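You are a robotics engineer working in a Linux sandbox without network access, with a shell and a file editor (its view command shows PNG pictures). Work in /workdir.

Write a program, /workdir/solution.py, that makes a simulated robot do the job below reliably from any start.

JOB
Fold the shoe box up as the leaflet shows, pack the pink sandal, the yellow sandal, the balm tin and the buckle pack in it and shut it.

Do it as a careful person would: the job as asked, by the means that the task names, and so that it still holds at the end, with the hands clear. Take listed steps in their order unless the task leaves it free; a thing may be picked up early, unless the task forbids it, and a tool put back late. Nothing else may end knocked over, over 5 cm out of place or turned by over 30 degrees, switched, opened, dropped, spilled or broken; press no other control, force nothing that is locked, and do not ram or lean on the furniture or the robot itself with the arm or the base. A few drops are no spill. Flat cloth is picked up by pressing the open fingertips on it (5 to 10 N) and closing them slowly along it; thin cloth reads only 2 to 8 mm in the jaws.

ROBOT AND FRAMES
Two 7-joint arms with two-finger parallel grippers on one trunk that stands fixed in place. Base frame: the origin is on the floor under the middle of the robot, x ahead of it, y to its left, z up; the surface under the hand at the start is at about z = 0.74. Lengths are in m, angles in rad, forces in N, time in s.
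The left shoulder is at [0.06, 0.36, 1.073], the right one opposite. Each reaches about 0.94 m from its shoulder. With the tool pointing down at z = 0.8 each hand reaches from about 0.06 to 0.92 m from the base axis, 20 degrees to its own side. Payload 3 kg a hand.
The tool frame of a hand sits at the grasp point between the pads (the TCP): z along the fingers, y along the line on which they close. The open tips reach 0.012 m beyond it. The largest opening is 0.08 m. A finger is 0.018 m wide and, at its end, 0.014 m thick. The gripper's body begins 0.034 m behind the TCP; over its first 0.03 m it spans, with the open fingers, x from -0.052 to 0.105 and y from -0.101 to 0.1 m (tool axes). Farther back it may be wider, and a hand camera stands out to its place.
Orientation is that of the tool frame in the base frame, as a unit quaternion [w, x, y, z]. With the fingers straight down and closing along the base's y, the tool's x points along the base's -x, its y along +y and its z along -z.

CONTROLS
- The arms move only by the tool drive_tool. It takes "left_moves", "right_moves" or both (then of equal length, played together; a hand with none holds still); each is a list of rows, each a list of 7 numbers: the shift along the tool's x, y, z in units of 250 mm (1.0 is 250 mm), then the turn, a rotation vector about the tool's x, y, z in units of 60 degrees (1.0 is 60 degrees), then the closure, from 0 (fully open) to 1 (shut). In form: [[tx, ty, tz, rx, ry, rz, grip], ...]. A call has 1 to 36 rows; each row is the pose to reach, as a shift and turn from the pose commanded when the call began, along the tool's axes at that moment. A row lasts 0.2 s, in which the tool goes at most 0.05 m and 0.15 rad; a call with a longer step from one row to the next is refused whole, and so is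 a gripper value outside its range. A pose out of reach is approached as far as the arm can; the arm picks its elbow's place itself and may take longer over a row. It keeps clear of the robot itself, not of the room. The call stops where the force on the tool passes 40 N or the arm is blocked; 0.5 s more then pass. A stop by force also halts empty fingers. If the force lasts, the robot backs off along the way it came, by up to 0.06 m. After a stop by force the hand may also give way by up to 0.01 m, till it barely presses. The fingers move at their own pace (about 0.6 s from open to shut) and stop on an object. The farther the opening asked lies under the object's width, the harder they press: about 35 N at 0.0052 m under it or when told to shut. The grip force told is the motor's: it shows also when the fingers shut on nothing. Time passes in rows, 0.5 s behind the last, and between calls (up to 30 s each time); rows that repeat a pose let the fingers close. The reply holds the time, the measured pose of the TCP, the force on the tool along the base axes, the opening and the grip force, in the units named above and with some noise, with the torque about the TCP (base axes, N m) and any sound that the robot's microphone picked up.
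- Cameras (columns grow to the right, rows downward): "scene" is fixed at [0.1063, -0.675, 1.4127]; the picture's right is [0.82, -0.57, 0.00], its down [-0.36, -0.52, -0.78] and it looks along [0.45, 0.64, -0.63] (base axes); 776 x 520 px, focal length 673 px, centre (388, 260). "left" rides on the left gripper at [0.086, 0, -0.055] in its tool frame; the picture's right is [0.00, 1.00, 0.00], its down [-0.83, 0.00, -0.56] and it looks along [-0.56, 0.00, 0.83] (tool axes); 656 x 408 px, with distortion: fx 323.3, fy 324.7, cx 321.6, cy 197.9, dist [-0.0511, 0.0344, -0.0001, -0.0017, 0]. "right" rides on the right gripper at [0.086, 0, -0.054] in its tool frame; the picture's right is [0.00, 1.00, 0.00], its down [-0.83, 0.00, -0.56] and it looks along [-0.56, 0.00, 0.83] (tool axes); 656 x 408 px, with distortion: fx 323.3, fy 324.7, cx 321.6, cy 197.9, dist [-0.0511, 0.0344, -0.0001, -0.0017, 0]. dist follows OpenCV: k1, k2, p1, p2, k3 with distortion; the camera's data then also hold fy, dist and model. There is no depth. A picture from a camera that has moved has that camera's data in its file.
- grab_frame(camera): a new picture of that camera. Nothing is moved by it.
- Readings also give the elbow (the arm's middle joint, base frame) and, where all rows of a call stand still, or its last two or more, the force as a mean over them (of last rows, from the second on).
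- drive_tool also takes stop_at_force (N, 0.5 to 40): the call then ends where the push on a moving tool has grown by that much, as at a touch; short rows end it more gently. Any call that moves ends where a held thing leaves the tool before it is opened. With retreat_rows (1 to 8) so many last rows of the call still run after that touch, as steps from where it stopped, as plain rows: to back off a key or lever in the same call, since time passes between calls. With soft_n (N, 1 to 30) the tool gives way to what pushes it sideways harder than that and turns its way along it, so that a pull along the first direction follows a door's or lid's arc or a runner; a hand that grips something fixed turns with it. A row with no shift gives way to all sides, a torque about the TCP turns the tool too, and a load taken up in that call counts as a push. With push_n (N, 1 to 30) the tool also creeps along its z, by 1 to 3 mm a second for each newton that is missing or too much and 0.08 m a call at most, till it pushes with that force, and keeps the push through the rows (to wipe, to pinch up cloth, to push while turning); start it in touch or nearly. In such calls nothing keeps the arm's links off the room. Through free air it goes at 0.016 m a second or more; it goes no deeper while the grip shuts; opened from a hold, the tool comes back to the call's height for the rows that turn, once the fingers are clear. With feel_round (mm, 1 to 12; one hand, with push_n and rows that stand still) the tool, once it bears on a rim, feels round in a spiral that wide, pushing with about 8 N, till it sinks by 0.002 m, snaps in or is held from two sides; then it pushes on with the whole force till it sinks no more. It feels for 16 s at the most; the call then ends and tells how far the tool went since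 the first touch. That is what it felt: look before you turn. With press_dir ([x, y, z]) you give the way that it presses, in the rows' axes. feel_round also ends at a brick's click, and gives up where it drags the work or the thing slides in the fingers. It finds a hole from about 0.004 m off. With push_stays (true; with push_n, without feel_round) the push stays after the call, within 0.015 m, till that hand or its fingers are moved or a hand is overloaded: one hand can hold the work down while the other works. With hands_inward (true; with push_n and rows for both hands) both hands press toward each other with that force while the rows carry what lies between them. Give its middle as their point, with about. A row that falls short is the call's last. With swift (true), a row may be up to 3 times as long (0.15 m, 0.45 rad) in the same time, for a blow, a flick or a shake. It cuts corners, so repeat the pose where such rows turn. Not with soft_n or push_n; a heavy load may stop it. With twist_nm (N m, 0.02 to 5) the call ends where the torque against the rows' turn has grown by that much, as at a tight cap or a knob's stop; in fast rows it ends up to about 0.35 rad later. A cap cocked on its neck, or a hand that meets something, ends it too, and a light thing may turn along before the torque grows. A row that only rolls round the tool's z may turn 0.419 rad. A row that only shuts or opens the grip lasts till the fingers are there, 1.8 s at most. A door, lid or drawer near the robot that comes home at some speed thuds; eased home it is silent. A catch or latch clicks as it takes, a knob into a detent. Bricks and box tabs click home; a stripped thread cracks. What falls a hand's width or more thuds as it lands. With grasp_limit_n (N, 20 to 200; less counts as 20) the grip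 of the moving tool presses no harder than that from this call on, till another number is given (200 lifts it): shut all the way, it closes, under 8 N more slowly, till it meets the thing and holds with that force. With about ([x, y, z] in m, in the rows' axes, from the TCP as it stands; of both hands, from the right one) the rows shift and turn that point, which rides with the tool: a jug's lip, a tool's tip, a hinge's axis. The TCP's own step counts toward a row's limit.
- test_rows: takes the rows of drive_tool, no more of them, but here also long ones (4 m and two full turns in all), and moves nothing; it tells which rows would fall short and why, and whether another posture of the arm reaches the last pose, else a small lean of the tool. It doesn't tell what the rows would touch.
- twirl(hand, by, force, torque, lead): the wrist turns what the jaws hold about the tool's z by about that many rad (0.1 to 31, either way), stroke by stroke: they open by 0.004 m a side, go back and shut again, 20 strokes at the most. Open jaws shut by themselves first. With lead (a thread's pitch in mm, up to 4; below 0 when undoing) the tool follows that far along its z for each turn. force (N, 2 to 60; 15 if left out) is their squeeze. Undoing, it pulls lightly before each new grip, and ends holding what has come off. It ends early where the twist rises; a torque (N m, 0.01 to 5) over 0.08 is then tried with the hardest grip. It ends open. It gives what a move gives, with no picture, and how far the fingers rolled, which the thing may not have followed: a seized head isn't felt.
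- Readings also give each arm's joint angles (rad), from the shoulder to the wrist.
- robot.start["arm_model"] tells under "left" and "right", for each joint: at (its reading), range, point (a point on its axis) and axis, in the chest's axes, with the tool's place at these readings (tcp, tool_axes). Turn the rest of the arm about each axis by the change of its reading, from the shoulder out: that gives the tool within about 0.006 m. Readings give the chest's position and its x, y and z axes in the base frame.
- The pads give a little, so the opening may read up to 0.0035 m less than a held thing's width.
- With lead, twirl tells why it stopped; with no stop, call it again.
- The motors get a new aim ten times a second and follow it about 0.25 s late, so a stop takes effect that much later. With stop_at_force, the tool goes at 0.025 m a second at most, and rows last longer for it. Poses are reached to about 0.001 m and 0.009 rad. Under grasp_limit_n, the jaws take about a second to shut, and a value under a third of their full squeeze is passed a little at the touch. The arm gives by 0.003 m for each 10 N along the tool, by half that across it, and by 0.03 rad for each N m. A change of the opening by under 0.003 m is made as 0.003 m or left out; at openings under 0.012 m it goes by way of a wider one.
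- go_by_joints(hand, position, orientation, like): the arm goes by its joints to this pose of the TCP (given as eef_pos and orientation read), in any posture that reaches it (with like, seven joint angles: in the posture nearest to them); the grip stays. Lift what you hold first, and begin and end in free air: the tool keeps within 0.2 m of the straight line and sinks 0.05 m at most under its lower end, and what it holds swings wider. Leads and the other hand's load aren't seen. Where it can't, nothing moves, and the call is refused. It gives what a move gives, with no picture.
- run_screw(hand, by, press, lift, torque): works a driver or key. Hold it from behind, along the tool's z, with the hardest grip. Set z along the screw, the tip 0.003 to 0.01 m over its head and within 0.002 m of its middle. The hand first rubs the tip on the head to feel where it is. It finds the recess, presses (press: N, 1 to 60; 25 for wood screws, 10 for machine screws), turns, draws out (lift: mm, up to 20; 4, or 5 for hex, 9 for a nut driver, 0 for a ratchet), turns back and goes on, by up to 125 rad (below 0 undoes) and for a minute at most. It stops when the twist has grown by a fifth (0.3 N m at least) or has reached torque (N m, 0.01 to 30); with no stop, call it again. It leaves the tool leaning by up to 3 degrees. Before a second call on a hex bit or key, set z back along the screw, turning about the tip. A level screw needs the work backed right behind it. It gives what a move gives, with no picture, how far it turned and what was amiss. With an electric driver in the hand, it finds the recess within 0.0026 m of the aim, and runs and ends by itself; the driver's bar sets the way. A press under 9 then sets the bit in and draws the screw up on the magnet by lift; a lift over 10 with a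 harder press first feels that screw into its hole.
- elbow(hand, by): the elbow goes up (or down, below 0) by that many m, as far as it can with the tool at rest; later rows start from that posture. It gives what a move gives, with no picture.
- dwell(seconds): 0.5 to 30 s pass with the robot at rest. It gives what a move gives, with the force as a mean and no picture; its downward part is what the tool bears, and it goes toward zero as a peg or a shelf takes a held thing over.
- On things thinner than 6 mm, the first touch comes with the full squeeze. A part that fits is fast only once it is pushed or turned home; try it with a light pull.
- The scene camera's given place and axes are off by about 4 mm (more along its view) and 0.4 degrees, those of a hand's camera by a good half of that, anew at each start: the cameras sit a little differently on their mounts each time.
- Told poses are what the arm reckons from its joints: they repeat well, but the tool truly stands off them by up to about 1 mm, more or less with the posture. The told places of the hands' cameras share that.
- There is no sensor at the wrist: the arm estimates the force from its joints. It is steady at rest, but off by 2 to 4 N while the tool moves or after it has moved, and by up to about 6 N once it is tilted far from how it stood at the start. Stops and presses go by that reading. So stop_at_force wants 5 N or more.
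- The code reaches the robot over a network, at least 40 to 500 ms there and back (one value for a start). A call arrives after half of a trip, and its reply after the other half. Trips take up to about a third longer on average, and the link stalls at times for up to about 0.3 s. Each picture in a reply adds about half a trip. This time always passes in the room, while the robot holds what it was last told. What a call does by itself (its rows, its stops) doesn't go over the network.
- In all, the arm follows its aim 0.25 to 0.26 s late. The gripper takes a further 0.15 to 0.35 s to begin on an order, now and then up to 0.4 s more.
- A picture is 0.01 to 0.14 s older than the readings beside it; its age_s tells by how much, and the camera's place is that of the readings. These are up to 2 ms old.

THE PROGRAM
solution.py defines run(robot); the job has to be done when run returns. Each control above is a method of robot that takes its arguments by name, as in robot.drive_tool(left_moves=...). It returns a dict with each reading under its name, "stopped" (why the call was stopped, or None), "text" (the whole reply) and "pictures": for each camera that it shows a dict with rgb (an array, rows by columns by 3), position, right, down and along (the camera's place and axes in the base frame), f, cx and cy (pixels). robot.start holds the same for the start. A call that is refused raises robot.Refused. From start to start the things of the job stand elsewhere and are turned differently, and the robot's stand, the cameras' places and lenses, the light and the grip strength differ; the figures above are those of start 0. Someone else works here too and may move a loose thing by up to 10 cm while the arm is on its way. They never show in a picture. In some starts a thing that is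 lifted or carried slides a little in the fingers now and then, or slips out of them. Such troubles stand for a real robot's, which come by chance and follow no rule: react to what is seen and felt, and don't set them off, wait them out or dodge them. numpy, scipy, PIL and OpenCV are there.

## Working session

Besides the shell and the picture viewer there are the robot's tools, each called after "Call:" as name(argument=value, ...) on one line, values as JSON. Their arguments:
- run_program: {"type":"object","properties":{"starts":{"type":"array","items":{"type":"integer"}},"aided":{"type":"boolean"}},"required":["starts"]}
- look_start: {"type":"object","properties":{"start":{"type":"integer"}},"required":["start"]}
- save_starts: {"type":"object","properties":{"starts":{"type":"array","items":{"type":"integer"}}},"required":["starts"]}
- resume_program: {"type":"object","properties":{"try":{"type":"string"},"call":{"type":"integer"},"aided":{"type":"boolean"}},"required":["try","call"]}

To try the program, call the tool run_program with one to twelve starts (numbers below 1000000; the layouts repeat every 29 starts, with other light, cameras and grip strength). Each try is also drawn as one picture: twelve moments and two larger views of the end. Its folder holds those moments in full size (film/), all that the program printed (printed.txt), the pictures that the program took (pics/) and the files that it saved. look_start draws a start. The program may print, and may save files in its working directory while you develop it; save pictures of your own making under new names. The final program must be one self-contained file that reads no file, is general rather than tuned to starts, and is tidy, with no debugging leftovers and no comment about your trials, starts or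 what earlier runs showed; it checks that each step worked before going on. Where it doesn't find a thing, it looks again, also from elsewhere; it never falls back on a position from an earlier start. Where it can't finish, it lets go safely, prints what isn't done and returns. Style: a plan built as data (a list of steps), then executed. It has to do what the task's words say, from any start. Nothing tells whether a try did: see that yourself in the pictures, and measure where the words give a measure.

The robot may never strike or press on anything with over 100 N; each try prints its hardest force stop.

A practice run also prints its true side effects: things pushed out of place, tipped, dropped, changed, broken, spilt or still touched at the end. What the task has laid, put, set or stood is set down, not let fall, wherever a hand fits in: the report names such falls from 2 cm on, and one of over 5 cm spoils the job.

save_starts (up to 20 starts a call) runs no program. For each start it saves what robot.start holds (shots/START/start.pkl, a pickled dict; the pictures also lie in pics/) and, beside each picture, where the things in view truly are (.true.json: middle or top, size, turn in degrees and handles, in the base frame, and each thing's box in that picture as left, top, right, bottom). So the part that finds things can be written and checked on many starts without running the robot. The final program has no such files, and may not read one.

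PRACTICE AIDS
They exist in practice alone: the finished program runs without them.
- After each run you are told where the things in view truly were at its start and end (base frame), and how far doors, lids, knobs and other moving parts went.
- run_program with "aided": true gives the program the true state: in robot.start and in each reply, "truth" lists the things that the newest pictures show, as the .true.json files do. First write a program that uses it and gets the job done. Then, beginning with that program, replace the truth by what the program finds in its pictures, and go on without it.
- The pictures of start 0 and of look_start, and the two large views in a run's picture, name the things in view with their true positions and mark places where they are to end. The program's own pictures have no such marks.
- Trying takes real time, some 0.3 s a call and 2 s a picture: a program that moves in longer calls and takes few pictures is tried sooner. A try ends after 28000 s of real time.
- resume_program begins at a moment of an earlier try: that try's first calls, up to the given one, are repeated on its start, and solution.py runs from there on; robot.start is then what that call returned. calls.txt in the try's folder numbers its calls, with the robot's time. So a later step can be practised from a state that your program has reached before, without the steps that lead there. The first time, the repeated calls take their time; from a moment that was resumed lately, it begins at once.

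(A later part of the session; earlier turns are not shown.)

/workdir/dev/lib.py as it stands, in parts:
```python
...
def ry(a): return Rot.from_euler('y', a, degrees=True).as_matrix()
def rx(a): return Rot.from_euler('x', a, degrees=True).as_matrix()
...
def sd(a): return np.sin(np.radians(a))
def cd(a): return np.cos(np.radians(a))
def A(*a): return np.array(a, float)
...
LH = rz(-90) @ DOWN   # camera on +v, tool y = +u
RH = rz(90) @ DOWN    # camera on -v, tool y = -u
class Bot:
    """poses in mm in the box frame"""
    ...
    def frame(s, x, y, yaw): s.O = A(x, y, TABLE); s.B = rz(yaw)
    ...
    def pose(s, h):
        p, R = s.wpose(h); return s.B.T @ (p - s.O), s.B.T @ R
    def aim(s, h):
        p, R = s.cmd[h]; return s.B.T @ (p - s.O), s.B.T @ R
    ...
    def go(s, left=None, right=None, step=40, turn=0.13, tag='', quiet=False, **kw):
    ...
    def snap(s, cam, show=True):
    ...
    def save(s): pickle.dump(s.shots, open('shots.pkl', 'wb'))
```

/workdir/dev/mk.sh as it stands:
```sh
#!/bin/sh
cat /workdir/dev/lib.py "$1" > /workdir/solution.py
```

Call:
run_program(starts=[6], aided=true)

```text
start 6: the program ran to its end; ended at 28 s after 21 calls; force stops 0; side effects: bx box is still touched; picture: runs/013_start6/film.png
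truly, at the start (base frame, m): shoe box middle [0.52, 0.083, 0.741], turned 179.0 degrees; pink sandal middle [0.551, 0.42, 0.76], turned 135.0 degrees; shoe box inside top [0.52, 0.081, 0.743], turned 179.0 degrees; yellow sandal middle [0.431, -0.363, 0.76], turned -143.0 degrees; balm tin middle [0.694, 0.428, 0.75], turned -2.0 degrees; buckle pack middle [0.591, -0.322, 0.751], turned -34.0 degrees; shoe box inner wall middle [0.523, 0.245, 0.741], turned to -0.0 degrees (shut 90.0, open 0.0); shoe box wall top middle [0.522, 0.217, 0.741], turned to -0.0 degrees (shut 90.0, open 0.0); shoe box lid flap middle [0.514, -0.221, 0.741], turned to 0.0 degrees (shut 90.0, open 0.0); shoe box front wall middle [0.522, 0.189, 0.741], turned to -0.0 degrees (shut 90.0, open 0.0); shoe box left lid wing middle [0.637, -0.13, 0.741], turned to 0.0 degrees (shut 90.0, open 0.0); shoe box lid middle [0.516, -0.124, 0.741], turned to 0.0 degrees (shut 90.0, open 0.0); shoe box left front ear middle [0.653, 0.188, 0.741], turned to -0.0 degrees (shut 90.0, open 0.0); shoe box right front ear middle [0.391, 0.193, 0.741], turned to -0.0 degrees (shut 90.0, open 0.0); shoe box left back ear middle [0.649, -0.025, 0.741], turned to 0.0 degrees (shut 90.0, open 0.0); shoe box back wall middle [0.518, -0.023, 0.741], turned to -0.0 degrees (shut 90.0, open 0.0)
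truly, at the end (base frame, m): shoe box middle [0.522, 0.086, 0.741], turned 179.0 degrees; shoe box inside top [0.522, 0.085, 0.743], turned 179.0 degrees; yellow sandal middle [0.431, -0.363, 0.76], turned -143.0 degrees; buckle pack middle [0.591, -0.322, 0.751], turned -34.0 degrees; shoe box right side middle [0.391, 0.089, 0.742], turned to 1.1 degrees (shut 90.0, open 0.0); shoe box back wall middle [0.52, -0.02, 0.742], turned to 0.0 degrees (shut 90.0, open 0.0); shoe box left side middle [0.653, 0.084, 0.742], turned to 0.0 degrees (shut 90.0, open 0.0); shoe box right front ear middle [0.393, 0.196, 0.742], turned to 0.0 degrees (shut 90.0, open 0.0); shoe box left back ear middle [0.651, -0.022, 0.742], turned to 0.0 degrees (shut 90.0, open 0.0); shoe box front wall middle [0.524, 0.193, 0.742], turned to 0.0 degrees (shut 90.0, open 0.0); shoe box right back ear middle [0.389, -0.017, 0.742], turned to 0.0 degrees (shut 90.0, open 0.0); shoe box wall top middle [0.525, 0.221, 0.742], turned to -0.0 degrees (shut 90.0, open 0.0); shoe box lid middle [0.518, -0.121, 0.742], turned to -0.0 degrees (shut 90.0, open 0.0); shoe box inner wall middle [0.525, 0.248, 0.742], turned to -0.0 degrees (shut 90.0, open 0.0); shoe box left lid wing middle [0.639, -0.126, 0.742], turned to 0.0 degrees (shut 90.0, open 0.0); shoe box right lid wing middle [0.397, -0.122, 0.742], turned to 0.0 degrees (shut 90.0, open 0.0)
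truly, parts that move: shoe box inner wall turns from 90 (shut) to 0 (open) degrees: -0 at the start, -0 to -0 on the way, -0 at the end; shoe box wall top turns from 90 (shut) to 0 (open) degrees: -0 at the start, -0 to -0 on the way, -0 at the end; shoe box lid flap turns from 90 (shut) to 0 (open) degrees: 0 at the start, 0 to 0 on the way, 0 at the end; shoe box front wall turns from 90 (shut) to 0 (open) degrees: -0 at the start, -0 to -0 on the way, 0 at the end; shoe box left lid wing turns from 90 (shut) to 0 (open) degrees: 0 at the start, 0 to 0 on the way, 0 at the end; shoe box lid turns from 90 (shut) to 0 (open) degrees: 0 at the start, 0 to 0 on the way, -0 at the end; shoe box left front ear turns from 90 (shut) to 0 (open) degrees: -0 at the start, -0 to -0 on the way, 0 at the end; shoe box right front ear turns from 90 (shut) to 0 (open) degrees: -0 at the start, -0 to -0 on the way, 0 at the end
2 press l z150.4 F[ 0.5 -0.2  0.7] | r [ 41.2 -27.7  15.7] e[0. 0. 0.] F[-6.4 -7.7 24.6] g0.0
3  l [-171.4   29.7   72.2] e[-0.9 -0.3  0.2] F[ 0.2 -1.3 -0.1] g0.0 | r z15.7 F[-5.6 -7.2 24.2]
4  l [-171.    29.5   14.1] e[-0.5 -0.5  0.1] F[ 1.1 -0.8  0.4] g0.0 | r z15.7 F[-4.9 -5.7 24.3]
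6 edge l [-165.9   30.3   12.2] e[0.1 0.3 0.3] F[-1.   0.9  3.1] g0.0 | r z16.1 F[-4.9 -5.6 24. ]
7 th6 l [-162.    30.9   15.1] e[0. 0. 0.] F[-6.2  2.5  0. ] g0.0 | r z16.1 F[-3.3 -4.7 23.3]
   tip [-46.5  30.9   3.1]
8   [left] box [2. 3. 1.] yaw 179.0 tilt 0 rs=2
9 th14 l [-153.6   30.3   22.4] e[0. 0. 0.] F[-1.  -0.6 -0.2] g0.0 | r z16.1 F[-2.7 -4.2 23.4]
   tip [-38.1  30.3  10.4]
10   [left] box [2. 3. 1.] yaw 179.0 tilt 0 rs=1
11 th25 l [-142.8   30.3   28.6] e[0. 0. 0.] F[-0.6 -0.5  0.9] g0.0 | r z16.0 F[-2.6 -4.  23.6]
   tip [-27.3  30.3  16.6]
12   [left] box [2. 3. 1.] yaw 179.0 tilt 0 rs=1
13 th40 l [-129.6   30.2   35.9] e[0. 0. 0.] F[ 0.  -0.1 -0.4] g0.0 | r z16.0 F[-2.6 -3.5 23.2]
   tip [-14.1  30.2  23.9]
14   [left] box [2. 3. 1.] yaw 179.0 tilt 0 rs=1
   ! left hand out of reach, approached as far as the arm can: row 5 (row 5: the arm would meet the robot's body; short by 0.001 m and 0.0 rad)
15 th60 l [-116.    31.3   40.1] e[0. 0. 0.] F[ 0.8 -1.1 -0.7] g0.0 | r z16.0 F[-2.5 -3.2 23. ]
   tip [-0.5 31.3 28.1]
16   [left] box [2. 3. 1.] yaw 179.0 tilt 0 rs=1
   ! left hand out of reach, approached as far as the arm can: row 2 (row 2: the arm would meet the robot's body; short by 0.004 m and 0.0 rad)
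17 th90 l [-113.6   30.5   39.2] e[0. 0. 0.] F[ 0.2 -0.9 -0.3] g0.0 | r z16.0 F[-2.7 -3.4 23.6]
   tip [ 1.9 30.5 27.2]
18   [left] box [2. 3. 1.] yaw 179.0 tilt 0 rs=1
19 off l [-175.9   30.3   61.3] e[-0.4  0.3 -0.7] F[-0.   0.2 -0.6] g0.0 | r z15.9 F[-2.4 -4.5 24.7]
20   [left] box [2. 3. 1.] yaw 179.0 tilt 0 rs=1
21   [scene] box [2. 3. 1.] yaw 179.0 tilt 0 rs=1
```

```bash
cd /workdir
cat > dev/e6.py <<'E'
def run(robot):
    b = Bot(robot); b.frame(520, 83, -1)
    Rr = ry(8) @ rx(14) @ RH
    b.go(right=[(A(30, -250, 200), RH, 0), (A(60, -45, 100), Rr, 0), (A(60, -45, 35), Rr), (A(60, -45, 23), Rr), (A(60, -45, 21), Rr)], left=(A(-120, 200, 150), LH, 80), quiet=True)
    b.go(right=[(A(60, -45, 21), Rr)] * 6, push_n=25, push_stays=True, tag='press')
    R = ry(-2.7) @ LH; pt = A(0, -40, 12)
    T = lambda r, z: (A(-106.5 - r, 55, z) - R @ pt, R, 80)
    b.go(left=[T(55, 60), T(55, 15), T(55, 6), T(55, 3), T(55, 2)], quiet=True)
    b.go(left=[T(55, 2)] * 5, push_n=4, quiet=True)
    z0 = (b.pose('left')[0] + R @ pt)[2]
    b.go(left=T(50.5, z0 - .3), tag='edge')
    prev = 0
    for th in (6, 14, 25, 40, 60, 90):
        p = b.pose('left')[0] + R @ pt
        f = lambda a: A(-50 * cd(a), 0, 50 * sd(a))
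        rows = [(p + f(a) - f(prev) - R @ pt, R) for a in list(np.linspace(prev, th, 6)) + [th] * 2]
        if prev == 0: rows = rows[:1] * 4 + rows
        m = min(45, (prev + th) / 2)
        b.go(left=rows, push_n=5, press_dir=list(R.T @ A(cd(m), 0, -sd(m))), tag=f'th{th}')
        print('   tip', (b.pose('left')[0] + R @ pt - A(-106.5, 0, 0)).round(1))
        b.snap('left'); prev = th
    b.go(left=T(60, 50), tag='off'); b.snap('left'); b.snap('scene')
    b.save()
E
dev/mk.sh dev/e6.py
```

```text
(no output)
```

Call:
run_program(starts=[6], aided=true)

```text
start 6: the program ran to its end; ended at 29 s after 20 calls; force stops 0; side effects: bx box is still touched; picture: runs/014_start6/film.png
truly, at the start (base frame, m): shoe box middle [0.52, 0.083, 0.741], turned 179.0 degrees; pink sandal middle [0.551, 0.42, 0.76], turned 135.0 degrees; shoe box inside top [0.52, 0.081, 0.743], turned 179.0 degrees; yellow sandal middle [0.431, -0.363, 0.76], turned -143.0 degrees; balm tin middle [0.694, 0.428, 0.75], turned -2.0 degrees; buckle pack middle [0.591, -0.322, 0.751], turned -34.0 degrees; shoe box inner wall middle [0.523, 0.245, 0.741], turned to -0.0 degrees (shut 90.0, open 0.0); shoe box wall top middle [0.522, 0.217, 0.741], turned to -0.0 degrees (shut 90.0, open 0.0); shoe box lid flap middle [0.514, -0.221, 0.741], turned to 0.0 degrees (shut 90.0, open 0.0); shoe box front wall middle [0.522, 0.189, 0.741], turned to -0.0 degrees (shut 90.0, open 0.0); shoe box left lid wing middle [0.637, -0.13, 0.741], turned to 0.0 degrees (shut 90.0, open 0.0); shoe box lid middle [0.516, -0.124, 0.741], turned to 0.0 degrees (shut 90.0, open 0.0); shoe box left front ear middle [0.653, 0.188, 0.741], turned to -0.0 degrees (shut 90.0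, open 0.0); shoe box right front ear middle [0.391, 0.193, 0.741], turned to -0.0 degrees (shut 90.0, open 0.0); shoe box left back ear middle [0.649, -0.025, 0.741], turned to 0.0 degrees (shut 90.0, open 0.0); shoe box back wall middle [0.518, -0.023, 0.741], turned to -0.0 degrees (shut 90.0, open 0.0)
truly, at the end (base frame, m): shoe box middle [0.522, 0.087, 0.741], turned 179.0 degrees; shoe box inside top [0.522, 0.085, 0.743], turned 179.0 degrees; yellow sandal middle [0.431, -0.363, 0.76], turned -143.0 degrees; buckle pack middle [0.591, -0.322, 0.751], turned -34.0 degrees; shoe box right side middle [0.391, 0.089, 0.742], turned to 0.0 degrees (shut 90.0, open 0.0); shoe box right front ear middle [0.393, 0.196, 0.742], turned to -0.0 degrees (shut 90.0, open 0.0); shoe box left side middle [0.653, 0.084, 0.742], turned to 0.0 degrees (shut 90.0, open 0.0); shoe box back wall middle [0.52, -0.02, 0.742], turned to 0.0 degrees (shut 90.0, open 0.0); shoe box left back ear middle [0.651, -0.021, 0.742], turned to 0.0 degrees (shut 90.0, open 0.0); shoe box front wall middle [0.524, 0.193, 0.742], turned to -0.0 degrees (shut 90.0, open 0.0); shoe box wall top middle [0.524, 0.221, 0.742], turned to -0.0 degrees (shut 90.0, open 0.0); shoe box left front ear middle [0.655, 0.192, 0.742], turned to 0.0 degrees (shut 90.0, open 0.0); shoe box right back ear middle [0.389, -0.017, 0.742], turned to 0.0 degrees (shut 90.0, open 0.0); shoe box lid middle [0.518, -0.121, 0.742], turned to -0.0 degrees (shut 90.0, open 0.0); shoe box left lid wing middle [0.639, -0.126, 0.742], turned to 0.0 degrees (shut 90.0, open 0.0); shoe box inner wall middle [0.524, 0.248, 0.742], turned to -0.0 degrees (shut 90.0, open 0.0)
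truly, parts that move: shoe box inner wall turns from 90 (shut) to 0 (open) degrees: -0 at the start, -0 to -0 on the way, -0 at the end; shoe box wall top turns from 90 (shut) to 0 (open) degrees: -0 at the start, -0 to -0 on the way, -0 at the end; shoe box lid flap turns from 90 (shut) to 0 (open) degrees: 0 at the start, 0 to 0 on the way, 0 at the end; shoe box front wall turns from 90 (shut) to 0 (open) degrees: -0 at the start, -0 to -0 on the way, -0 at the end; shoe box left lid wing turns from 90 (shut) to 0 (open) degrees: 0 at the start, 0 to 0 on the way, 0 at the end; shoe box lid turns from 90 (shut) to 0 (open) degrees: 0 at the start, 0 to 0 on the way, -0 at the end; shoe box left front ear turns from 90 (shut) to 0 (open) degrees: -0 at the start, -0 to -0 on the way, 0 at the end; shoe box right front ear turns from 90 (shut) to 0 (open) degrees: -0 at the start, -0 to -0 on the way, -0 at the end
2 press l z150.5 F[ 0.  -0.4  0. ] | r [ 60.4 -42.6  17. ] e[0. 0. 0.] F[-3.4 -8.  24.2] g0.0
5 edge l [-118.7   54.8   14.5] e[-1.1 -0.2  0.1] F[-5.5 -2.   3.5] g80.0 | r z17.3 F[-2.7 -6.8 24.5]
6 th6 l [-111.    55.5   17.7] e[0. 0. 0.] F[-0.4 -0.6 -1.2] g80.0 | r z17.3 F[-1.9 -5.6 23.7]
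   tip [-43.9  55.5   3.8]
7   [left] box [1. 3. 1.] yaw 179.0 tilt 0
8 th14 l [-97.9  54.9  23.2] e[0. 0. 0.] F[ 0.1 -0.7 -1. ] g80.0 | r z17.2 F[-0.8 -7.1 25. ]
   tip [-30.8  54.9   9.3]
9   [left] box [2. 3. 1.] yaw 179.0 tilt 0
10 th25 l [-85.8  55.7  28.5] e[0. 0. 0.] F[-0.3 -0.1  0.1] g80.0 | r z17.2 F[-0.2 -6.3 24.2]
   tip [-18.7  55.7  14.6]
11   [left] box [2. 3. 1.] yaw 179.0 tilt 0
12 th40 l [-73.5  55.7  36.4] e[0. 0. 0.] F[-0.4 -0.   0. ] g80.0 | r z17.2 F[-0.2 -6.1 24.6]
   tip [-6.4 55.7 22.5]
13   [left] box [2. 3. 1.] yaw 179.0 tilt 0
14 th60 l [-53.5  55.1  41.1] e[0. 0. 0.] F[-0.1 -0.5  0.3] g80.0 | r z17.4 F[ 0.3 -5.5 23.8]
   tip [13.6 55.1 27.2]
15   [left] box [2. 3. 1.] yaw 179.0 tilt 0
16 th90 l [-26.4  55.1  46.2] e[0. 0. 0.] F[-1.4 -1.   0.3] g80.0 | r z17.4 F[ 0.2 -5.3 24.2]
   tip [40.7 55.1 32.3]
17   [left] box [2. 3. 1.] yaw 179.0 tilt 0
18 off l [-126.4   55.3   62.5] e[ 0.7  0.3 -1.4] F[-0.1 -0.2 -0.1] g80.0 | r z17.4 F[-1.3 -4.6 24.9]
19   [left] box [2. 4. 1.] yaw 179.0 tilt 0
20   [scene] box [2. 4. 1.] yaw 179.0 tilt 0
```

```bash
cd /workdir; cat > dev/e7.py <<'E'
def run(robot):
    b = Bot(robot); b.frame(520, 83, -1)
    Rr = rx(14) @ RH
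    b.go(right=[(A(30, -250, 200), RH, 0), (A(20, -45, 100), Rr, 0), (A(20, -45, 35), Rr), (A(20, -45, 22), Rr), (A(20, -45, 19), Rr)], left=(A(-160, 200, 150), LH, 80), quiet=True)
    b.go(right=[(A(20, -45, 19), Rr)] * 6, push_n=15, tag='press')
    p = b.pose('right')[0]
    b.go(right=[(p + A(-k * 5, 0, 0), Rr) for k in range(1, 9)] + [(p + A(-40, 0, 0), Rr)] * 3, push_n=15, push_stays=True, tag='drag')
    b.snap('right'); c = b.T['shoe box']; b.frame(c['centre'][0] * 1000, c['centre'][1] * 1000, c['yaw'] - 180)
    R = ry(-10) @ LH; pt = A(0, -40, 12)
    T = lambda r, z: (A(-106.5 - r, 55, z) - R @ pt, R, 80)
    b.go(left=[T(55, 60), T(55, 15), T(55, 0), T(55, -6), T(55, -7)], quiet=True)
    for r in (52, 51, 50, 49.5):
        b.go(left=[T(r, -7)] * 3, tag=f'r{r}')
    arc = lambda a: T(50.7 * cd(a) - 1.2, -7 + 50 * sd(a))
    prev = 0
    for th in (6, 14, 25, 40, 60, 90):
        b.go(left=[arc(a) for a in np.linspace(prev, th, 5)[1:]] + [arc(th)] * 2, tag=f'th{th}')
        b.snap('left'); prev = th
    b.go(left=T(60, 50), tag='off'); b.snap('left')
    b.go(left=[T(20, 43), T(0, 42), T(-15, 40), T(-25, 36), T(-25, 36), T(-25, 36)], tag='over'); b.snap('left')
    b.go(left=T(60, 50), tag='off'); b.snap('left')
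    b.save()
E
dev/mk.sh dev/e7.py
```

```text
(no output)
```

Call:
run_program(starts=[6], aided=true)

```text
start 6: the program ran to its end; ended at 34 s after 27 calls; force stops 0; side effects: bx box is still touched; picture: runs/015_start6/film.png
truly, at the start (base frame, m): shoe box middle [0.52, 0.083, 0.741], turned 179.0 degrees; pink sandal middle [0.551, 0.42, 0.76], turned 135.0 degrees; shoe box inside top [0.52, 0.081, 0.743], turned 179.0 degrees; yellow sandal middle [0.431, -0.363, 0.76], turned -143.0 degrees; balm tin middle [0.694, 0.428, 0.75], turned -2.0 degrees; buckle pack middle [0.591, -0.322, 0.751], turned -34.0 degrees; shoe box inner wall middle [0.523, 0.245, 0.741], turned to -0.0 degrees (shut 90.0, open 0.0); shoe box wall top middle [0.522, 0.217, 0.741], turned to -0.0 degrees (shut 90.0, open 0.0); shoe box lid flap middle [0.514, -0.221, 0.741], turned to 0.0 degrees (shut 90.0, open 0.0); shoe box front wall middle [0.522, 0.189, 0.741], turned to -0.0 degrees (shut 90.0, open 0.0); shoe box left lid wing middle [0.637, -0.13, 0.741], turned to 0.0 degrees (shut 90.0, open 0.0); shoe box lid middle [0.516, -0.124, 0.741], turned to 0.0 degrees (shut 90.0, open 0.0); shoe box left front ear middle [0.653, 0.188, 0.741], turned to -0.0 degrees (shut 90.0, open 0.0); shoe box right front ear middle [0.391, 0.193, 0.741], turned to -0.0 degrees (shut 90.0, open 0.0); shoe box left back ear middle [0.649, -0.025, 0.741], turned to 0.0 degrees (shut 90.0, open 0.0); shoe box back wall middle [0.518, -0.023, 0.741], turned to -0.0 degrees (shut 90.0, open 0.0)
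truly, at the end (base frame, m): shoe box middle [0.485, 0.087, 0.741], turned 179.0 degrees; pink sandal middle [0.551, 0.42, 0.76], turned 135.0 degrees; shoe box inside top [0.485, 0.085, 0.743], turned 179.0 degrees; yellow sandal middle [0.431, -0.363, 0.76], turned -143.0 degrees; balm tin middle [0.694, 0.428, 0.75], turned -2.0 degrees; buckle pack middle [0.591, -0.322, 0.751], turned -34.0 degrees; shoe box back wall middle [0.483, -0.019, 0.741], turned to 0.0 degrees (shut 90.0, open 0.0); shoe box right front ear middle [0.357, 0.198, 0.742], turned to 0.0 degrees (shut 90.0, open 0.0); shoe box right side middle [0.354, 0.09, 0.742], turned to 0.1 degrees (shut 90.0, open 0.0); shoe box left side middle [0.617, 0.084, 0.742], turned to 0.0 degrees (shut 90.0, open 0.0); shoe box left back ear middle [0.614, -0.022, 0.742], turned to 0.0 degrees (shut 90.0, open 0.0); shoe box front wall middle [0.488, 0.193, 0.742], turned to 0.0 degrees (shut 90.0, open 0.0); shoe box right back ear middle [0.352, -0.016, 0.742], turned to 0.0 degrees (shut 90.0, open 0.0); shoe box lid middle [0.48, -0.12, 0.742], turned to -0.0 degrees (shut 90.0, open 0.0); shoe box wall top middle [0.489, 0.221, 0.742], turned to -0.0 degrees (shut 90.0, open 0.0); shoe box inner wall middle [0.489, 0.248, 0.742], turned to -0.0 degrees (shut 90.0, open 0.0)
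truly, parts that move: shoe box inner wall turns from 90 (shut) to 0 (open) degrees: -0 at the start, -0 to -0 on the way, -0 at the end; shoe box wall top turns from 90 (shut) to 0 (open) degrees: -0 at the start, -0 to -0 on the way, -0 at the end; shoe box lid flap turns from 90 (shut) to 0 (open) degrees: 0 at the start, 0 to 0 on the way, 0 at the end; shoe box front wall turns from 90 (shut) to 0 (open) degrees: -0 at the start, -0 to -0 on the way, 0 at the end; shoe box left lid wing turns from 90 (shut) to 0 (open) degrees: 0 at the start, 0 to 0 on the way, 0 at the end; shoe box lid turns from 90 (shut) to 0 (open) degrees: 0 at the start, 0 to 0 on the way, -0 at the end; shoe box left front ear turns from 90 (shut) to 0 (open) degrees: -0 at the start, -0 to -0 on the way, 0 at the end; shoe box right front ear turns from 90 (shut) to 0 (open) degrees: -0 at the start, -0 to -0 on the way, 0 at the end
2 press l z150.3 F[ 0.  -0.6  0.4] | r [ 21.3 -43.1  17.1] e[0. 0. 0.] F[-1.4 -4.2 14.1] g0.0
3 drag l z150.2 F[ 0.  -0.7  0.3] | r [-14.4 -41.7  17.4] e[0. 0. 0.] F[ 5.7 -1.8 15.5] g0.0
4   [right] box [-33.   3.   1.] yaw 179.0 tilt 0
6 r52 l [-121.3   54.9   11.6] e[-0.1 -0.1 -0.2] F[-1.4  0.1 -0.3] g80.0 | r z17.5 F[ 4.6 -0.9 15.8]
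7 r51 l [-120.2   54.9   11.9] e[ 0.  -0.1  0.1] F[-0.9 -0.1 -0.6] g80.0 | r z17.5 F[ 4.5 -0.9 15.9]
8 r50 l [-120.2   54.9   12. ] e[-1.  -0.1  0.2] F[-1.  -0.  -0.6] g80.0 | r z17.5 F[ 4.4 -0.8 15.8]
9 r49.5 l [-118.8   55.3   11.8] e[-0.1  0.3  0. ] F[-0.7 -0.  -0.3] g80.0 | r z17.5 F[ 4.3 -0.8 15.8]
10 th6 l [-119.    55.    16.6] e[-0.6  0.  -0.4] F[-0.6  0.1 -0.5] g80.0 | r z17.5 F[ 4.1 -0.7 15.8]
11   [left] box [-1. -0.  1.] yaw 179.0 tilt 0
12 th14 l [-118.5   55.1   23.8] e[-1.3  0.1 -0.1] F[-3.1  0.5 -1.3] g80.0 | r z17.5 F[ 4.2 -0.6 15.8]
13   [left] box [-1. -0.  1.] yaw 179.0 tilt 0 rs=5
14 th25 l [-114.    54.9   33.1] e[-0.  -0.1  0.2] F[ 0.9  0.1 -0.3] g80.0 | r z17.5 F[ 3.7 -0.6 15.9]
15   [left] box [-1. -0.  1.] yaw 179.0 tilt 0
16 th40 l [-107.6   55.3   43.5] e[-0.8  0.3 -0.4] F[1.2 0.  0.1] g80.0 | r z17.6 F[ 3.6 -0.7 15.9]
17   [left] box [-1. -0.  1.] yaw 179.0 tilt 0
18 th60 l [-93.9  55.3  55.1] e[-0.5  0.3  0. ] F[-1.  -0.3  0.3] g80.0 | r z17.6 F[ 3.5 -0.3 15.8]
19   [left] box [-1. -0.  1.] yaw 179.0 tilt 0
20 th90 l [-68.4  54.9  61.5] e[-0.4 -0.1 -0.3] F[-0.1 -0.2  0.3] g80.0 | r z17.6 F[ 3.4 -0.4 15.9]
21   [left] box [-1. -0.  1.] yaw 179.0 tilt 0
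22 off l [-128.9   54.9   69.2] e[ 0.3 -0.1  0.4] F[ 0.4 -0.6  0.6] g80.0 | r z17.6 F[ 3.6 -1.  15.6]
23   [left] box [-2. -0.  1.] yaw 179.0 tilt 0
24 over l [-44.5  54.9  54.8] e[-0.3 -0.1  0. ] F[0.5 0.  0. ] g80.0 | r z17.5 F[ 3.2 -0.4 16.1]
25   [left] box [-2. -0.  1.] yaw 179.0 tilt 0
26 off l [-129.2   55.1   69.3] e[0.  0.1 0.5] F[-0.2 -0.5  0.9] g80.0 | r z17.6 F[ 3.7  0.2 15.3]
27   [left] box [-2. -0.  1.] yaw 179.0 tilt 0
```

```bash
cd /workdir; cat > dev/e7.py <<'E'
def run(robot):
    b = Bot(robot); b.frame(487, 86, -1)
    R = b.pose('left')[1]; pt = A(0, -40, 12)
    b.cmd['left'] = (b.cmd['left'][0], b.B @ ry(-10) @ LH); R = ry(-10) @ LH
    T = lambda r, z: (A(-106.5 - r, 55, z) - R @ pt, R, 80)
    b.go(left=[b.pose('left')] * 8, push_n=4, press_dir=list(R.T @ A(1, 0, 0)), tag='load')
    prev = 0
    for th in (6, 14, 25, 40, 60, 75, 90, 110):
        p = b.pose('left')[0] + R @ pt
        f = lambda a: A(-50 * cd(a), 0, 50 * sd(a))
        rows = [(p + f(a) - f(prev) - R @ pt, R) for a in list(np.linspace(prev, th, 6)) + [th] * 3]
        m = min(30, (prev + th) / 2)
        if th <= 60: b.go(left=rows, push_n=4, press_dir=list(R.T @ A(cd(m), 0, -sd(m))), tag=f'th{th}')
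        else: b.go(left=rows, tag=f'th{th}')
        print('   tip', (b.pose('left')[0] + R @ pt - A(-106.5, 0, 0)).round(1))
        b.snap('left'); prev = th
        if th in (90, 110):
            q = b.aim('left')[0]
            b.go(left=(q + A(-50, 0, 0), R), tag='off'); b.snap('left'); b.go(left=(q, R), step=10, quiet=True)
    b.go(left=T(60, 50), tag='off'); robot.dwell(seconds=30); b.snap('left')
    b.save()
E
dev/mk.sh dev/e7.py
```

```text
(no output)
```

Call:
resume_program(try="015_start6", call=9, aided=true)

```text
start 6: the program ran to its end; ended at 78 s after 26 calls; force stops 0; side effects: bx box is still touched; picture: runs/016_start6/film.png
truly, at the start (base frame, m): shoe box middle [0.52, 0.083, 0.741], turned 179.0 degrees; pink sandal middle [0.551, 0.42, 0.76], turned 135.0 degrees; shoe box inside top [0.52, 0.081, 0.743], turned 179.0 degrees; yellow sandal middle [0.431, -0.363, 0.76], turned -143.0 degrees; balm tin middle [0.694, 0.428, 0.75], turned -2.0 degrees; buckle pack middle [0.591, -0.322, 0.751], turned -34.0 degrees; shoe box inner wall middle [0.523, 0.245, 0.741], turned to -0.0 degrees (shut 90.0, open 0.0); shoe box wall top middle [0.522, 0.217, 0.741], turned to -0.0 degrees (shut 90.0, open 0.0); shoe box lid flap middle [0.514, -0.221, 0.741], turned to 0.0 degrees (shut 90.0, open 0.0); shoe box front wall middle [0.522, 0.189, 0.741], turned to -0.0 degrees (shut 90.0, open 0.0); shoe box left lid wing middle [0.637, -0.13, 0.741], turned to 0.0 degrees (shut 90.0, open 0.0); shoe box lid middle [0.516, -0.124, 0.741], turned to 0.0 degrees (shut 90.0, open 0.0); shoe box left front ear middle [0.653, 0.188, 0.741], turned to -0.0 degrees (shut 90.0, open 0.0); shoe box right front ear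 middle [0.391, 0.193, 0.741], turned to -0.0 degrees (shut 90.0, open 0.0); shoe box left back ear middle [0.649, -0.025, 0.741], turned to 0.0 degrees (shut 90.0, open 0.0); shoe box back wall middle [0.518, -0.023, 0.741], turned to -0.0 degrees (shut 90.0, open 0.0)
truly, at the end (base frame, m): shoe box middle [0.486, 0.088, 0.741], turned 178.0 degrees; pink sandal middle [0.551, 0.42, 0.76], turned 135.0 degrees; shoe box inside top [0.486, 0.086, 0.743], turned 178.0 degrees; yellow sandal middle [0.431, -0.363, 0.76], turned -143.0 degrees; balm tin middle [0.694, 0.428, 0.75], turned -2.0 degrees; buckle pack middle [0.591, -0.322, 0.751], turned -34.0 degrees; shoe box back wall middle [0.482, -0.019, 0.741], turned to 0.0 degrees (shut 90.0, open 0.0); shoe box right side middle [0.362, 0.092, 0.759], turned to 46.4 degrees (shut 90.0, open 0.0); shoe box right front ear middle [0.366, 0.199, 0.759], turned to 0.0 degrees (shut 90.0, open 0.0); shoe box left side middle [0.617, 0.083, 0.742], turned to 0.0 degrees (shut 90.0, open 0.0); shoe box left back ear middle [0.613, -0.022, 0.742], turned to 0.0 degrees (shut 90.0, open 0.0); shoe box front wall middle [0.489, 0.194, 0.742], turned to 0.0 degrees (shut 90.0, open 0.0); shoe box right back ear middle [0.359, -0.014, 0.759], turned to 0.0 degrees (shut 90.0, open 0.0); shoe box lid middle [0.479, -0.12, 0.741], turned to -0.0 degrees (shut 90.0, open 0.0); shoe box wall top middle [0.49, 0.222, 0.742], turned to -0.0 degrees (shut 90.0, open 0.0); shoe box inner wall middle [0.491, 0.249, 0.742], turned to -0.0 degrees (shut 90.0, open 0.0)
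truly, parts that move: shoe box inner wall turns from 90 (shut) to 0 (open) degrees: -0 at the start, -0 to -0 on the way, -0 at the end; shoe box wall top turns from 90 (shut) to 0 (open) degrees: -0 at the start, -0 to -0 on the way, -0 at the end; shoe box lid flap turns from 90 (shut) to 0 (open) degrees: 0 at the start, 0 to 0 on the way, 0 at the end; shoe box front wall turns from 90 (shut) to 0 (open) degrees: -0 at the start, -0 to -0 on the way, 0 at the end; shoe box left lid wing turns from 90 (shut) to 0 (open) degrees: 0 at the start, 0 to 0 on the way, 0 at the end; shoe box lid turns from 90 (shut) to 0 (open) degrees: 0 at the start, 0 to 0 on the way, -0 at the end; shoe box left front ear turns from 90 (shut) to 0 (open) degrees: -0 at the start, -0 to -0 on the way, 0 at the end; shoe box right front ear turns from 90 (shut) to 0 (open) degrees: -0 at the start, -0 to -0 on the way, 0 at the end
1 load l [-117.2   55.9   11.8] e[0. 0. 0.] F[-5.5  0.3  0.5] g80.0 | r z17.4 F[ 4.2 -0.9 16.1]
2 th6 l [-117.1   56.1   16.4] e[0. 0. 0.] F[-5.  -0.3 -1.3] g80.0 | r z17.4 F[ 4.3 -0.6 15.7]
   tip [-47.9  56.1  -2.4]
3   [left] box [-1.  1.  1.] yaw 179.0 tilt 0 rs=5
4 th14 l [-116.2   56.4   23.3] e[0. 0. 0.] F[-5.7  0.6 -3.3] g80.0 | r z17.4 F[ 4.7 -0.1 15.5]
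   tip [-47.   56.4   4.5]
5   [left] box [-1.  1.  1.] yaw 179.0 tilt 0 rs=12
6 th25 l [-113.9   56.6   31.8] e[0. 0. 0.] F[-5.3  0.3 -2.9] g80.0 | r z17.4 F[ 4.8 -0.  15.4]
   tip [-44.7  56.6  13. ]
7   [left] box [-1.  1.  1.] yaw 178.0 tilt 0 rs=22
8 th40 l [-107.2   56.7   42.9] e[0. 0. 0.] F[-6.5  1.2 -1.8] g80.0 | r z17.4 F[ 5.  -0.  15.4]
   tip [-38.   56.7  24.1]
9   [left] box [-1.  1.  1.] yaw 178.0 tilt 0 rs=38
10 th60 l [-93.8  56.7  55.4] e[0. 0. 0.] F[-3.1  2.  -1.2] g80.0 | r z17.4 F[ 5.7  0.6 14.6]
   tip [-24.6  56.7  36.6]
11   [left] box [-1.  1.  1.] yaw 178.0 tilt 0 rs=59
12 th75 l [-81.8  56.4  60.8] e[-0.1 -0.3  0.4] F[-3.9 -0.7 -0.4] g80.0 | r z17.4 F[ 5.   0.2 15.4]
   tip [-12.6  56.4  42. ]
13   [left] box [-1.  1.  1.] yaw 178.0 tilt 0 rs=75
14 th90 l [-68.3  56.2  62.5] e[ 0.6 -0.2 -0. ] F[-2.9  0.9  0.6] g80.0 | r z17.4 F[ 4.9  0.3 15.4]
   tip [ 0.9 56.2 43.7]
15   [left] box [-1.  1.  1.] yaw 178.0 tilt 0 rs=93
16 off l [-117.9   55.7   63.2] e[ 1.  -0.7  0.7] F[ 0.3 -0.9  0.6] g80.0 | r z17.4 F[ 4.7 -0.1 15.5]
17   [left] box [-1.  1.  1.] yaw 178.0 tilt 0 rs=46
19 th110 l [-50.1  55.9  59.8] e[ 0.4 -0.4  0.4] F[ 0.5 -1.6  0.1] g80.0 | r z17.4 F[ 4.2  0.1 15.7]
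   tip [19.1 55.9 41. ]
20   [left] box [-1.  1.  1.] yaw 178.0 tilt 0 rs=46
21 off l [-99.4  56.8  60.1] e[1.1 0.4 0.7] F[ 0.6 -0.5 -0.6] g80.0 | r z17.4 F[ 4.5 -0.3 15.4]
22   [left] box [-1.  1.  1.] yaw 178.0 tilt 0 rs=46
24 off l [-128.    54.7   69.5] e[ 1.2 -0.3  0.7] F[ 0.2 -0.5  0.3] g80.0 | r z17.4 F[ 4.  -0.1 16.2]
25   [left] box [-1.  2.  1.] yaw 178.0 tilt 0 rs=46
```

```bash
cd /workdir; tail -3 runs/016_start6/calls.txt; cat > dev/e7.py <<'E'
def run(robot):
    b = Bot(robot); b.frame(486, 88, -2)
    R = ry(-10) @ LH; pt = A(0, -10, 12)
    T = lambda r, z: (A(-106.5 - r, 55, z) - R @ pt, R, 20)
    P = lambda a, rho=38: T(rho * cd(a) + 1.5 * sd(a), 1.5 + rho * sd(a) - 1.5 * cd(a))
    b.go(left=[T(60, 60), T(60, 60), T(60, 60), T(50, 27)], quiet=True)
    first = True
    for th, hold in ((90, 0), (90, 10), (110, 0), (130, 0), (130, 0), (130, 10), (150, 0), (165, 0), (172, 5)):
        path = ([T(30, 30), T(20, 36)] if first else []) + [P(a) for a in np.arange(80, th, 10)] + [P(th)] * 3
        first = False
        b.go(left=path, tag=f'th{th} hold {hold}', step=10); b.snap('left')
        if hold: robot.dwell(seconds=hold)
        b.go(left=[P(a) for a in np.arange(th - 10, 70, -10)] + [T(30, 30), T(45, 28)], quiet=True, step=10); b.snap('left')
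        first = True
    robot.dwell(seconds=30); b.snap('left')
    b.save()
E
dev/mk.sh dev/e7.py
```

```text
33 46.9 s drive_tool
34 77.5 s dwell
35 77.5 s grab_frame
```

Call:
resume_program(try="016_start6", call=33, aided=true)

```text
start 6: the program ran to its end; ended at 162 s after 42 calls; force stops 0; side effects: bx box is still touched; bx box right side is still touched; picture: runs/017_start6/film.png
truly, at the start (base frame, m): shoe box middle [0.52, 0.083, 0.741], turned 179.0 degrees; pink sandal middle [0.551, 0.42, 0.76], turned 135.0 degrees; shoe box inside top [0.52, 0.081, 0.743], turned 179.0 degrees; yellow sandal middle [0.431, -0.363, 0.76], turned -143.0 degrees; balm tin middle [0.694, 0.428, 0.75], turned -2.0 degrees; buckle pack middle [0.591, -0.322, 0.751], turned -34.0 degrees; shoe box inner wall middle [0.523, 0.245, 0.741], turned to -0.0 degrees (shut 90.0, open 0.0); shoe box wall top middle [0.522, 0.217, 0.741], turned to -0.0 degrees (shut 90.0, open 0.0); shoe box lid flap middle [0.514, -0.221, 0.741], turned to 0.0 degrees (shut 90.0, open 0.0); shoe box front wall middle [0.522, 0.189, 0.741], turned to -0.0 degrees (shut 90.0, open 0.0); shoe box left lid wing middle [0.637, -0.13, 0.741], turned to 0.0 degrees (shut 90.0, open 0.0); shoe box lid middle [0.516, -0.124, 0.741], turned to 0.0 degrees (shut 90.0, open 0.0); shoe box left front ear middle [0.653, 0.188, 0.741], turned to -0.0 degrees (shut 90.0, open 0.0); shoe box right front ear middle [0.391, 0.193, 0.741], turned to -0.0 degrees (shut 90.0, open 0.0); shoe box left back ear middle [0.649, -0.025, 0.741], turned to 0.0 degrees (shut 90.0, open 0.0); shoe box back wall middle [0.518, -0.023, 0.741], turned to -0.0 degrees (shut 90.0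, open 0.0)
truly, at the end (base frame, m): shoe box middle [0.475, 0.091, 0.742], turned -180.0 degrees; pink sandal middle [0.551, 0.42, 0.76], turned 135.0 degrees; shoe box inside top [0.475, 0.089, 0.744], turned -180.0 degrees; yellow sandal middle [0.431, -0.363, 0.76], turned -143.0 degrees; balm tin middle [0.694, 0.428, 0.75], turned -2.0 degrees; buckle pack middle [0.591, -0.322, 0.751], turned -34.0 degrees; shoe box right front ear middle [0.344, 0.191, 0.761], turned to -38.6 degrees (shut 90.0, open 0.0); shoe box right side middle [0.362, 0.09, 0.766], turned to 73.2 degrees (shut 90.0, open 0.0); shoe box back wall middle [0.476, -0.016, 0.742], turned to -0.2 degrees (shut 90.0, open 0.0); shoe box left side middle [0.607, 0.091, 0.742], turned to 0.6 degrees (shut 90.0, open 0.0); shoe box left back ear middle [0.607, -0.014, 0.742], turned to 0.2 degrees (shut 90.0, open 0.0); shoe box front wall middle [0.475, 0.197, 0.742], turned to 0.2 degrees (shut 90.0, open 0.0); shoe box wall top middle [0.474, 0.225, 0.742], turned to -0.0 degrees (shut 90.0, open 0.0); shoe box right back ear middle [0.345, -0.009, 0.761], turned to -41.7 degrees (shut 90.0, open 0.0); shoe box lid middle [0.477, -0.117, 0.742], turned to -0.0 degrees (shut 90.0, open 0.0); shoe box inner wall middle [0.474, 0.252, 0.742], turned to -0.0 degrees (shut 90.0, open 0.0)
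truly, parts that move: shoe box inner wall turns from 90 (shut) to 0 (open) degrees: -0 at the start, -0 to -0 on the way, -0 at the end; shoe box wall top turns from 90 (shut) to 0 (open) degrees: -0 at the start, -0 to -0 on the way, -0 at the end; shoe box lid flap turns from 90 (shut) to 0 (open) degrees: 0 at the start, 0 to 0 on the way, 0 at the end; shoe box front wall turns from 90 (shut) to 0 (open) degrees: -0 at the start, -0 to 0.2 on the way, 0.2 at the end; shoe box left lid wing turns from 90 (shut) to 0 (open) degrees: 0 at the start, 0 to 0 on the way, 0 at the end; shoe box lid turns from 90 (shut) to 0 (open) degrees: 0 at the start, 0 to 0 on the way, -0 at the end; shoe box left front ear turns from 90 (shut) to 0 (open) degrees: -0 at the start, -0 to -0 on the way, -0 at the end; shoe box right front ear turns from 90 (shut) to 0 (open) degrees: -0 at the start, -78.9 to -0 on the way, -38.6 at the end
2 th90 hold 0 l [-101.4   54.9   51.8] e[-1.1 -0.1 -1.3] F[-4.   0.5 -0.9] g20.6 | r z17.4 F[ 3.4 -0.4 16.1]
3   [left] box [ 0. -1.  1.] yaw 178.0 tilt 0 rs=87
5   [left] box [ 0. -1.  1.] yaw 178.0 tilt 0 rs=46
6 th90 hold 10 l [-101.2   55.    51.9] e[-0.9  0.  -1.2] F[-3.6 -0.4  0.2] g20.3 | r z17.4 F[ 3.4 -0.4 16.1]
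7   [left] box [ 0. -1.  1.] yaw 178.0 tilt 0 rs=87
9   [left] box [ 0. -1.  1.] yaw 178.0 tilt 0 rs=47
10 th110 hold 0 l [-88.7  55.1  50.9] e[-1.5  0.1 -0.4] F[-3.9  0.4  1.8] g20.3 | r z17.4 F[ 3.3 -0.2 16.1]
11   [left] box [ 0. -1.  1.] yaw 178.0 tilt 0 rs=107
13   [left] box [ 0. -1.  1.] yaw 178.0 tilt 0 rs=46
14 th130 hold 0 l [-76.7  54.7  44.8] e[-1.2 -0.3 -0.3] F[-4.1 -2.1  2.3] g20.3 | r z17.4 F[ 3.5 -0.3 16. ]
15   [left] box [ 0. -1.  1.] yaw 178.0 tilt 0 rs=129
17   [left] box [ 0. -1.  1.] yaw 178.0 tilt 0 rs=47
18 th130 hold 0 l [-77.1  54.8  44.8] e[-1.6 -0.2 -0.3] F[-3.5 -1.8  2. ] g20.3 | r z17.4 F[ 3.6 -0.2 16.1]
19   [left] box [ 0. -1.  1.] yaw 178.0 tilt 0 rs=128
21   [left] box [ 0. -1.  1.] yaw 178.0 tilt 0 rs=46
22 th130 hold 10 l [-76.6  55.1  44.8] e[-1.1  0.1 -0.3] F[-2.9 -0.9  1.6] g20.3 | r z17.4 F[ 3.5 -0.4 16.1]
23   [left] box [ 0. -1.  1.] yaw 178.0 tilt 0 rs=129
25   [left] box [0. 0. 1.] yaw 178.0 tilt 0 rs=46
26 th150 hold 0 l [-69.5  54.7  37.7] e[-2.9 -0.3  2.3] F[-7.4  1.  12.1] g20.6 | r z17.3 F[ 4.  -0.2 15.9]
27   [left] box [0. 0. 1.] yaw 178.0 tilt 0 rfe=-20 rs=144 rbe=-20
29   [left] box [0. 0. 1.] yaw 178.0 tilt 0 rfe=-4 rs=47 rbe=-5
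30 th165 hold 0 l [-65.1  54.7  30.6] e[-2.7 -0.3  4.3] F[-6.3 -0.2 16.7] g20.3 | r z17.3 F[ 3.9 -0.2 16.1]
31   [left] box [0. 0. 1.] yaw 178.0 tilt 0 rfe=-67 rs=158 rbe=-67
33   [left] box [-9.  1.  3.] yaw 180.0 tilt 1 rfe=-21 rs=71 ls=1 rbe=-30
34 th172 hold 5 l [-65.   55.   29.4] e[-3.6 -0.   7.6] F[-11.    1.6  27.4] g20.9 | r z17.3 F[-2.   0.9 16.2]
35   [left] box [-5.  1.  1.] yaw 179.0 tilt 0 rfe=-79 rs=162 rbe=-79 ls=1
37   [left] box [-10.   2.   2.] yaw -180.0 tilt 0 rfe=-39 rs=72 ls=1 rbe=-43
38   [left] box [-11.   3.   2.] yaw -180.0 tilt 0 rfe=-39 rs=73 ls=1 rbe=-42
```

```bash
cd /workdir; cat > dev/e7.py <<'E'
def run(robot):
    b = Bot(robot); b.frame(486, 88, -2)
    R = ry(-10) @ LH; pt = A(0, -35, 12)
    T = lambda r, z: (A(-106.5 - r, 55, z) - R @ pt, R, 70)
    P = lambda a, rho=38: T(rho * cd(a) + 1.5 * sd(a), 1.5 + rho * sd(a) - 1.5 * cd(a))
    b.go(left=[T(60, 60), T(50, 27)], quiet=True)
    for th, hold in ((90, 0), (90, 15), (105, 0), (120, 0), (120, 0), (135, 0), (135, 15)):
        path = [T(30, 30), T(20, 36)] + [P(a) for a in np.arange(80, th, 10)] + [P(th)] * 3
        b.go(left=path, tag=f'th{th} hold {hold}', step=10, quiet=True); b.snap('left')
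        if hold: robot.dwell(seconds=hold)
        b.go(left=[P(a) for a in np.arange(th - 10, 70, -10)] + [T(30, 30), T(45, 28)], quiet=True, step=10); b.snap('left')
    robot.dwell(seconds=30); b.snap('left')
    b.save()
E
dev/mk.sh dev/e7.py
```

```text
(no output)
```

Call:
resume_program(try="016_start6", call=33, aided=true)

```text
start 6: the program ran to its end; ended at 149 s after 33 calls; force stops 0; side effects: bx box is still touched; picture: runs/018_start6/film.png
truly, at the start (base frame, m): shoe box middle [0.52, 0.083, 0.741], turned 179.0 degrees; pink sandal middle [0.551, 0.42, 0.76], turned 135.0 degrees; shoe box inside top [0.52, 0.081, 0.743], turned 179.0 degrees; yellow sandal middle [0.431, -0.363, 0.76], turned -143.0 degrees; balm tin middle [0.694, 0.428, 0.75], turned -2.0 degrees; buckle pack middle [0.591, -0.322, 0.751], turned -34.0 degrees; shoe box inner wall middle [0.523, 0.245, 0.741], turned to -0.0 degrees (shut 90.0, open 0.0); shoe box wall top middle [0.522, 0.217, 0.741], turned to -0.0 degrees (shut 90.0, open 0.0); shoe box lid flap middle [0.514, -0.221, 0.741], turned to 0.0 degrees (shut 90.0, open 0.0); shoe box front wall middle [0.522, 0.189, 0.741], turned to -0.0 degrees (shut 90.0, open 0.0); shoe box left lid wing middle [0.637, -0.13, 0.741], turned to 0.0 degrees (shut 90.0, open 0.0); shoe box lid middle [0.516, -0.124, 0.741], turned to 0.0 degrees (shut 90.0, open 0.0); shoe box left front ear middle [0.653, 0.188, 0.741], turned to -0.0 degrees (shut 90.0, open 0.0); shoe box right front ear middle [0.391, 0.193, 0.741], turned to -0.0 degrees (shut 90.0, open 0.0); shoe box left back ear middle [0.649, -0.025, 0.741], turned to 0.0 degrees (shut 90.0, open 0.0); shoe box back wall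 middle [0.518, -0.023, 0.741], turned to -0.0 degrees (shut 90.0, open 0.0)
truly, at the end (base frame, m): shoe box middle [0.485, 0.088, 0.741], turned 178.0 degrees; pink sandal middle [0.551, 0.42, 0.76], turned 135.0 degrees; shoe box inside top [0.485, 0.086, 0.743], turned 178.0 degrees; yellow sandal middle [0.431, -0.363, 0.76], turned -143.0 degrees; balm tin middle [0.694, 0.428, 0.75], turned -2.0 degrees; buckle pack middle [0.591, -0.322, 0.751], turned -34.0 degrees; shoe box right front ear middle [0.379, 0.199, 0.766], turned to -0.0 degrees (shut 90.0, open 0.0); shoe box right side middle [0.375, 0.092, 0.766], turned to 79.5 degrees (shut 90.0, open 0.0); shoe box back wall middle [0.481, -0.018, 0.741], turned to 0.0 degrees (shut 90.0, open 0.0); shoe box left side middle [0.617, 0.083, 0.742], turned to 0.0 degrees (shut 90.0, open 0.0); shoe box left back ear middle [0.612, -0.023, 0.742], turned to 0.0 degrees (shut 90.0, open 0.0); shoe box front wall middle [0.49, 0.194, 0.742], turned to 0.0 degrees (shut 90.0, open 0.0); shoe box right back ear middle [0.37, -0.014, 0.766], turned to 0.0 degrees (shut 90.0, open 0.0); shoe box wall top middle [0.491, 0.222, 0.742], turned to -0.0 degrees (shut 90.0, open 0.0); shoe box lid middle [0.477, -0.119, 0.741], turned to -0.0 degrees (shut 90.0, open 0.0); shoe box inner wall middle [0.492, 0.249, 0.742], turned to -0.0 degrees (shut 90.0, open 0.0)
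truly, parts that move: shoe box inner wall turns from 90 (shut) to 0 (open) degrees: -0 at the start, -0 to -0 on the way, -0 at the end; shoe box wall top turns from 90 (shut) to 0 (open) degrees: -0 at the start, -0 to -0 on the way, -0 at the end; shoe box lid flap turns from 90 (shut) to 0 (open) degrees: 0 at the start, 0 to 0 on the way, 0 at the end; shoe box front wall turns from 90 (shut) to 0 (open) degrees: -0 at the start, -0 to -0 on the way, 0 at the end; shoe box left lid wing turns from 90 (shut) to 0 (open) degrees: 0 at the start, 0 to 0 on the way, 0 at the end; shoe box lid turns from 90 (shut) to 0 (open) degrees: 0 at the start, 0 to 0 on the way, -0 at the end; shoe box left front ear turns from 90 (shut) to 0 (open) degrees: -0 at the start, -0 to -0 on the way, -0 at the end; shoe box right front ear turns from 90 (shut) to 0 (open) degrees: -0 at the start, -0 to -0 on the way, -0 at the end
3   [left] box [ 0. -1.  1.] yaw 178.0 tilt 0 rs=87
5   [left] box [ 0. -1.  1.] yaw 178.0 tilt 0 rs=47
7   [left] box [ 0. -1.  1.] yaw 178.0 tilt 0 rs=88
9   [left] box [ 0. -1.  1.] yaw 178.0 tilt 0 rs=49
11   [left] box [ 0. -1.  1.] yaw 178.0 tilt 0 rs=102
13   [left] box [ 0. -1.  1.] yaw 178.0 tilt 0 rs=53
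15   [left] box [0. 0. 1.] yaw 178.0 tilt 0 rs=118
17   [left] box [0. 0. 1.] yaw 178.0 tilt 0 rs=60
19   [left] box [0. 0. 1.] yaw 178.0 tilt 0 rs=118
21   [left] box [0. 0. 1.] yaw 178.0 tilt 0 rs=64
23   [left] box [0. 0. 1.] yaw 178.0 tilt 0 rs=134
25   [left] box [0. 0. 1.] yaw 178.0 tilt 0 rs=70
27   [left] box [0. 0. 1.] yaw 178.0 tilt 0 rs=134
29   [left] box [0. 0. 1.] yaw 178.0 tilt 0 rs=80
30   [left] box [-1. -0.  1.] yaw 178.0 tilt 0 rs=80
```

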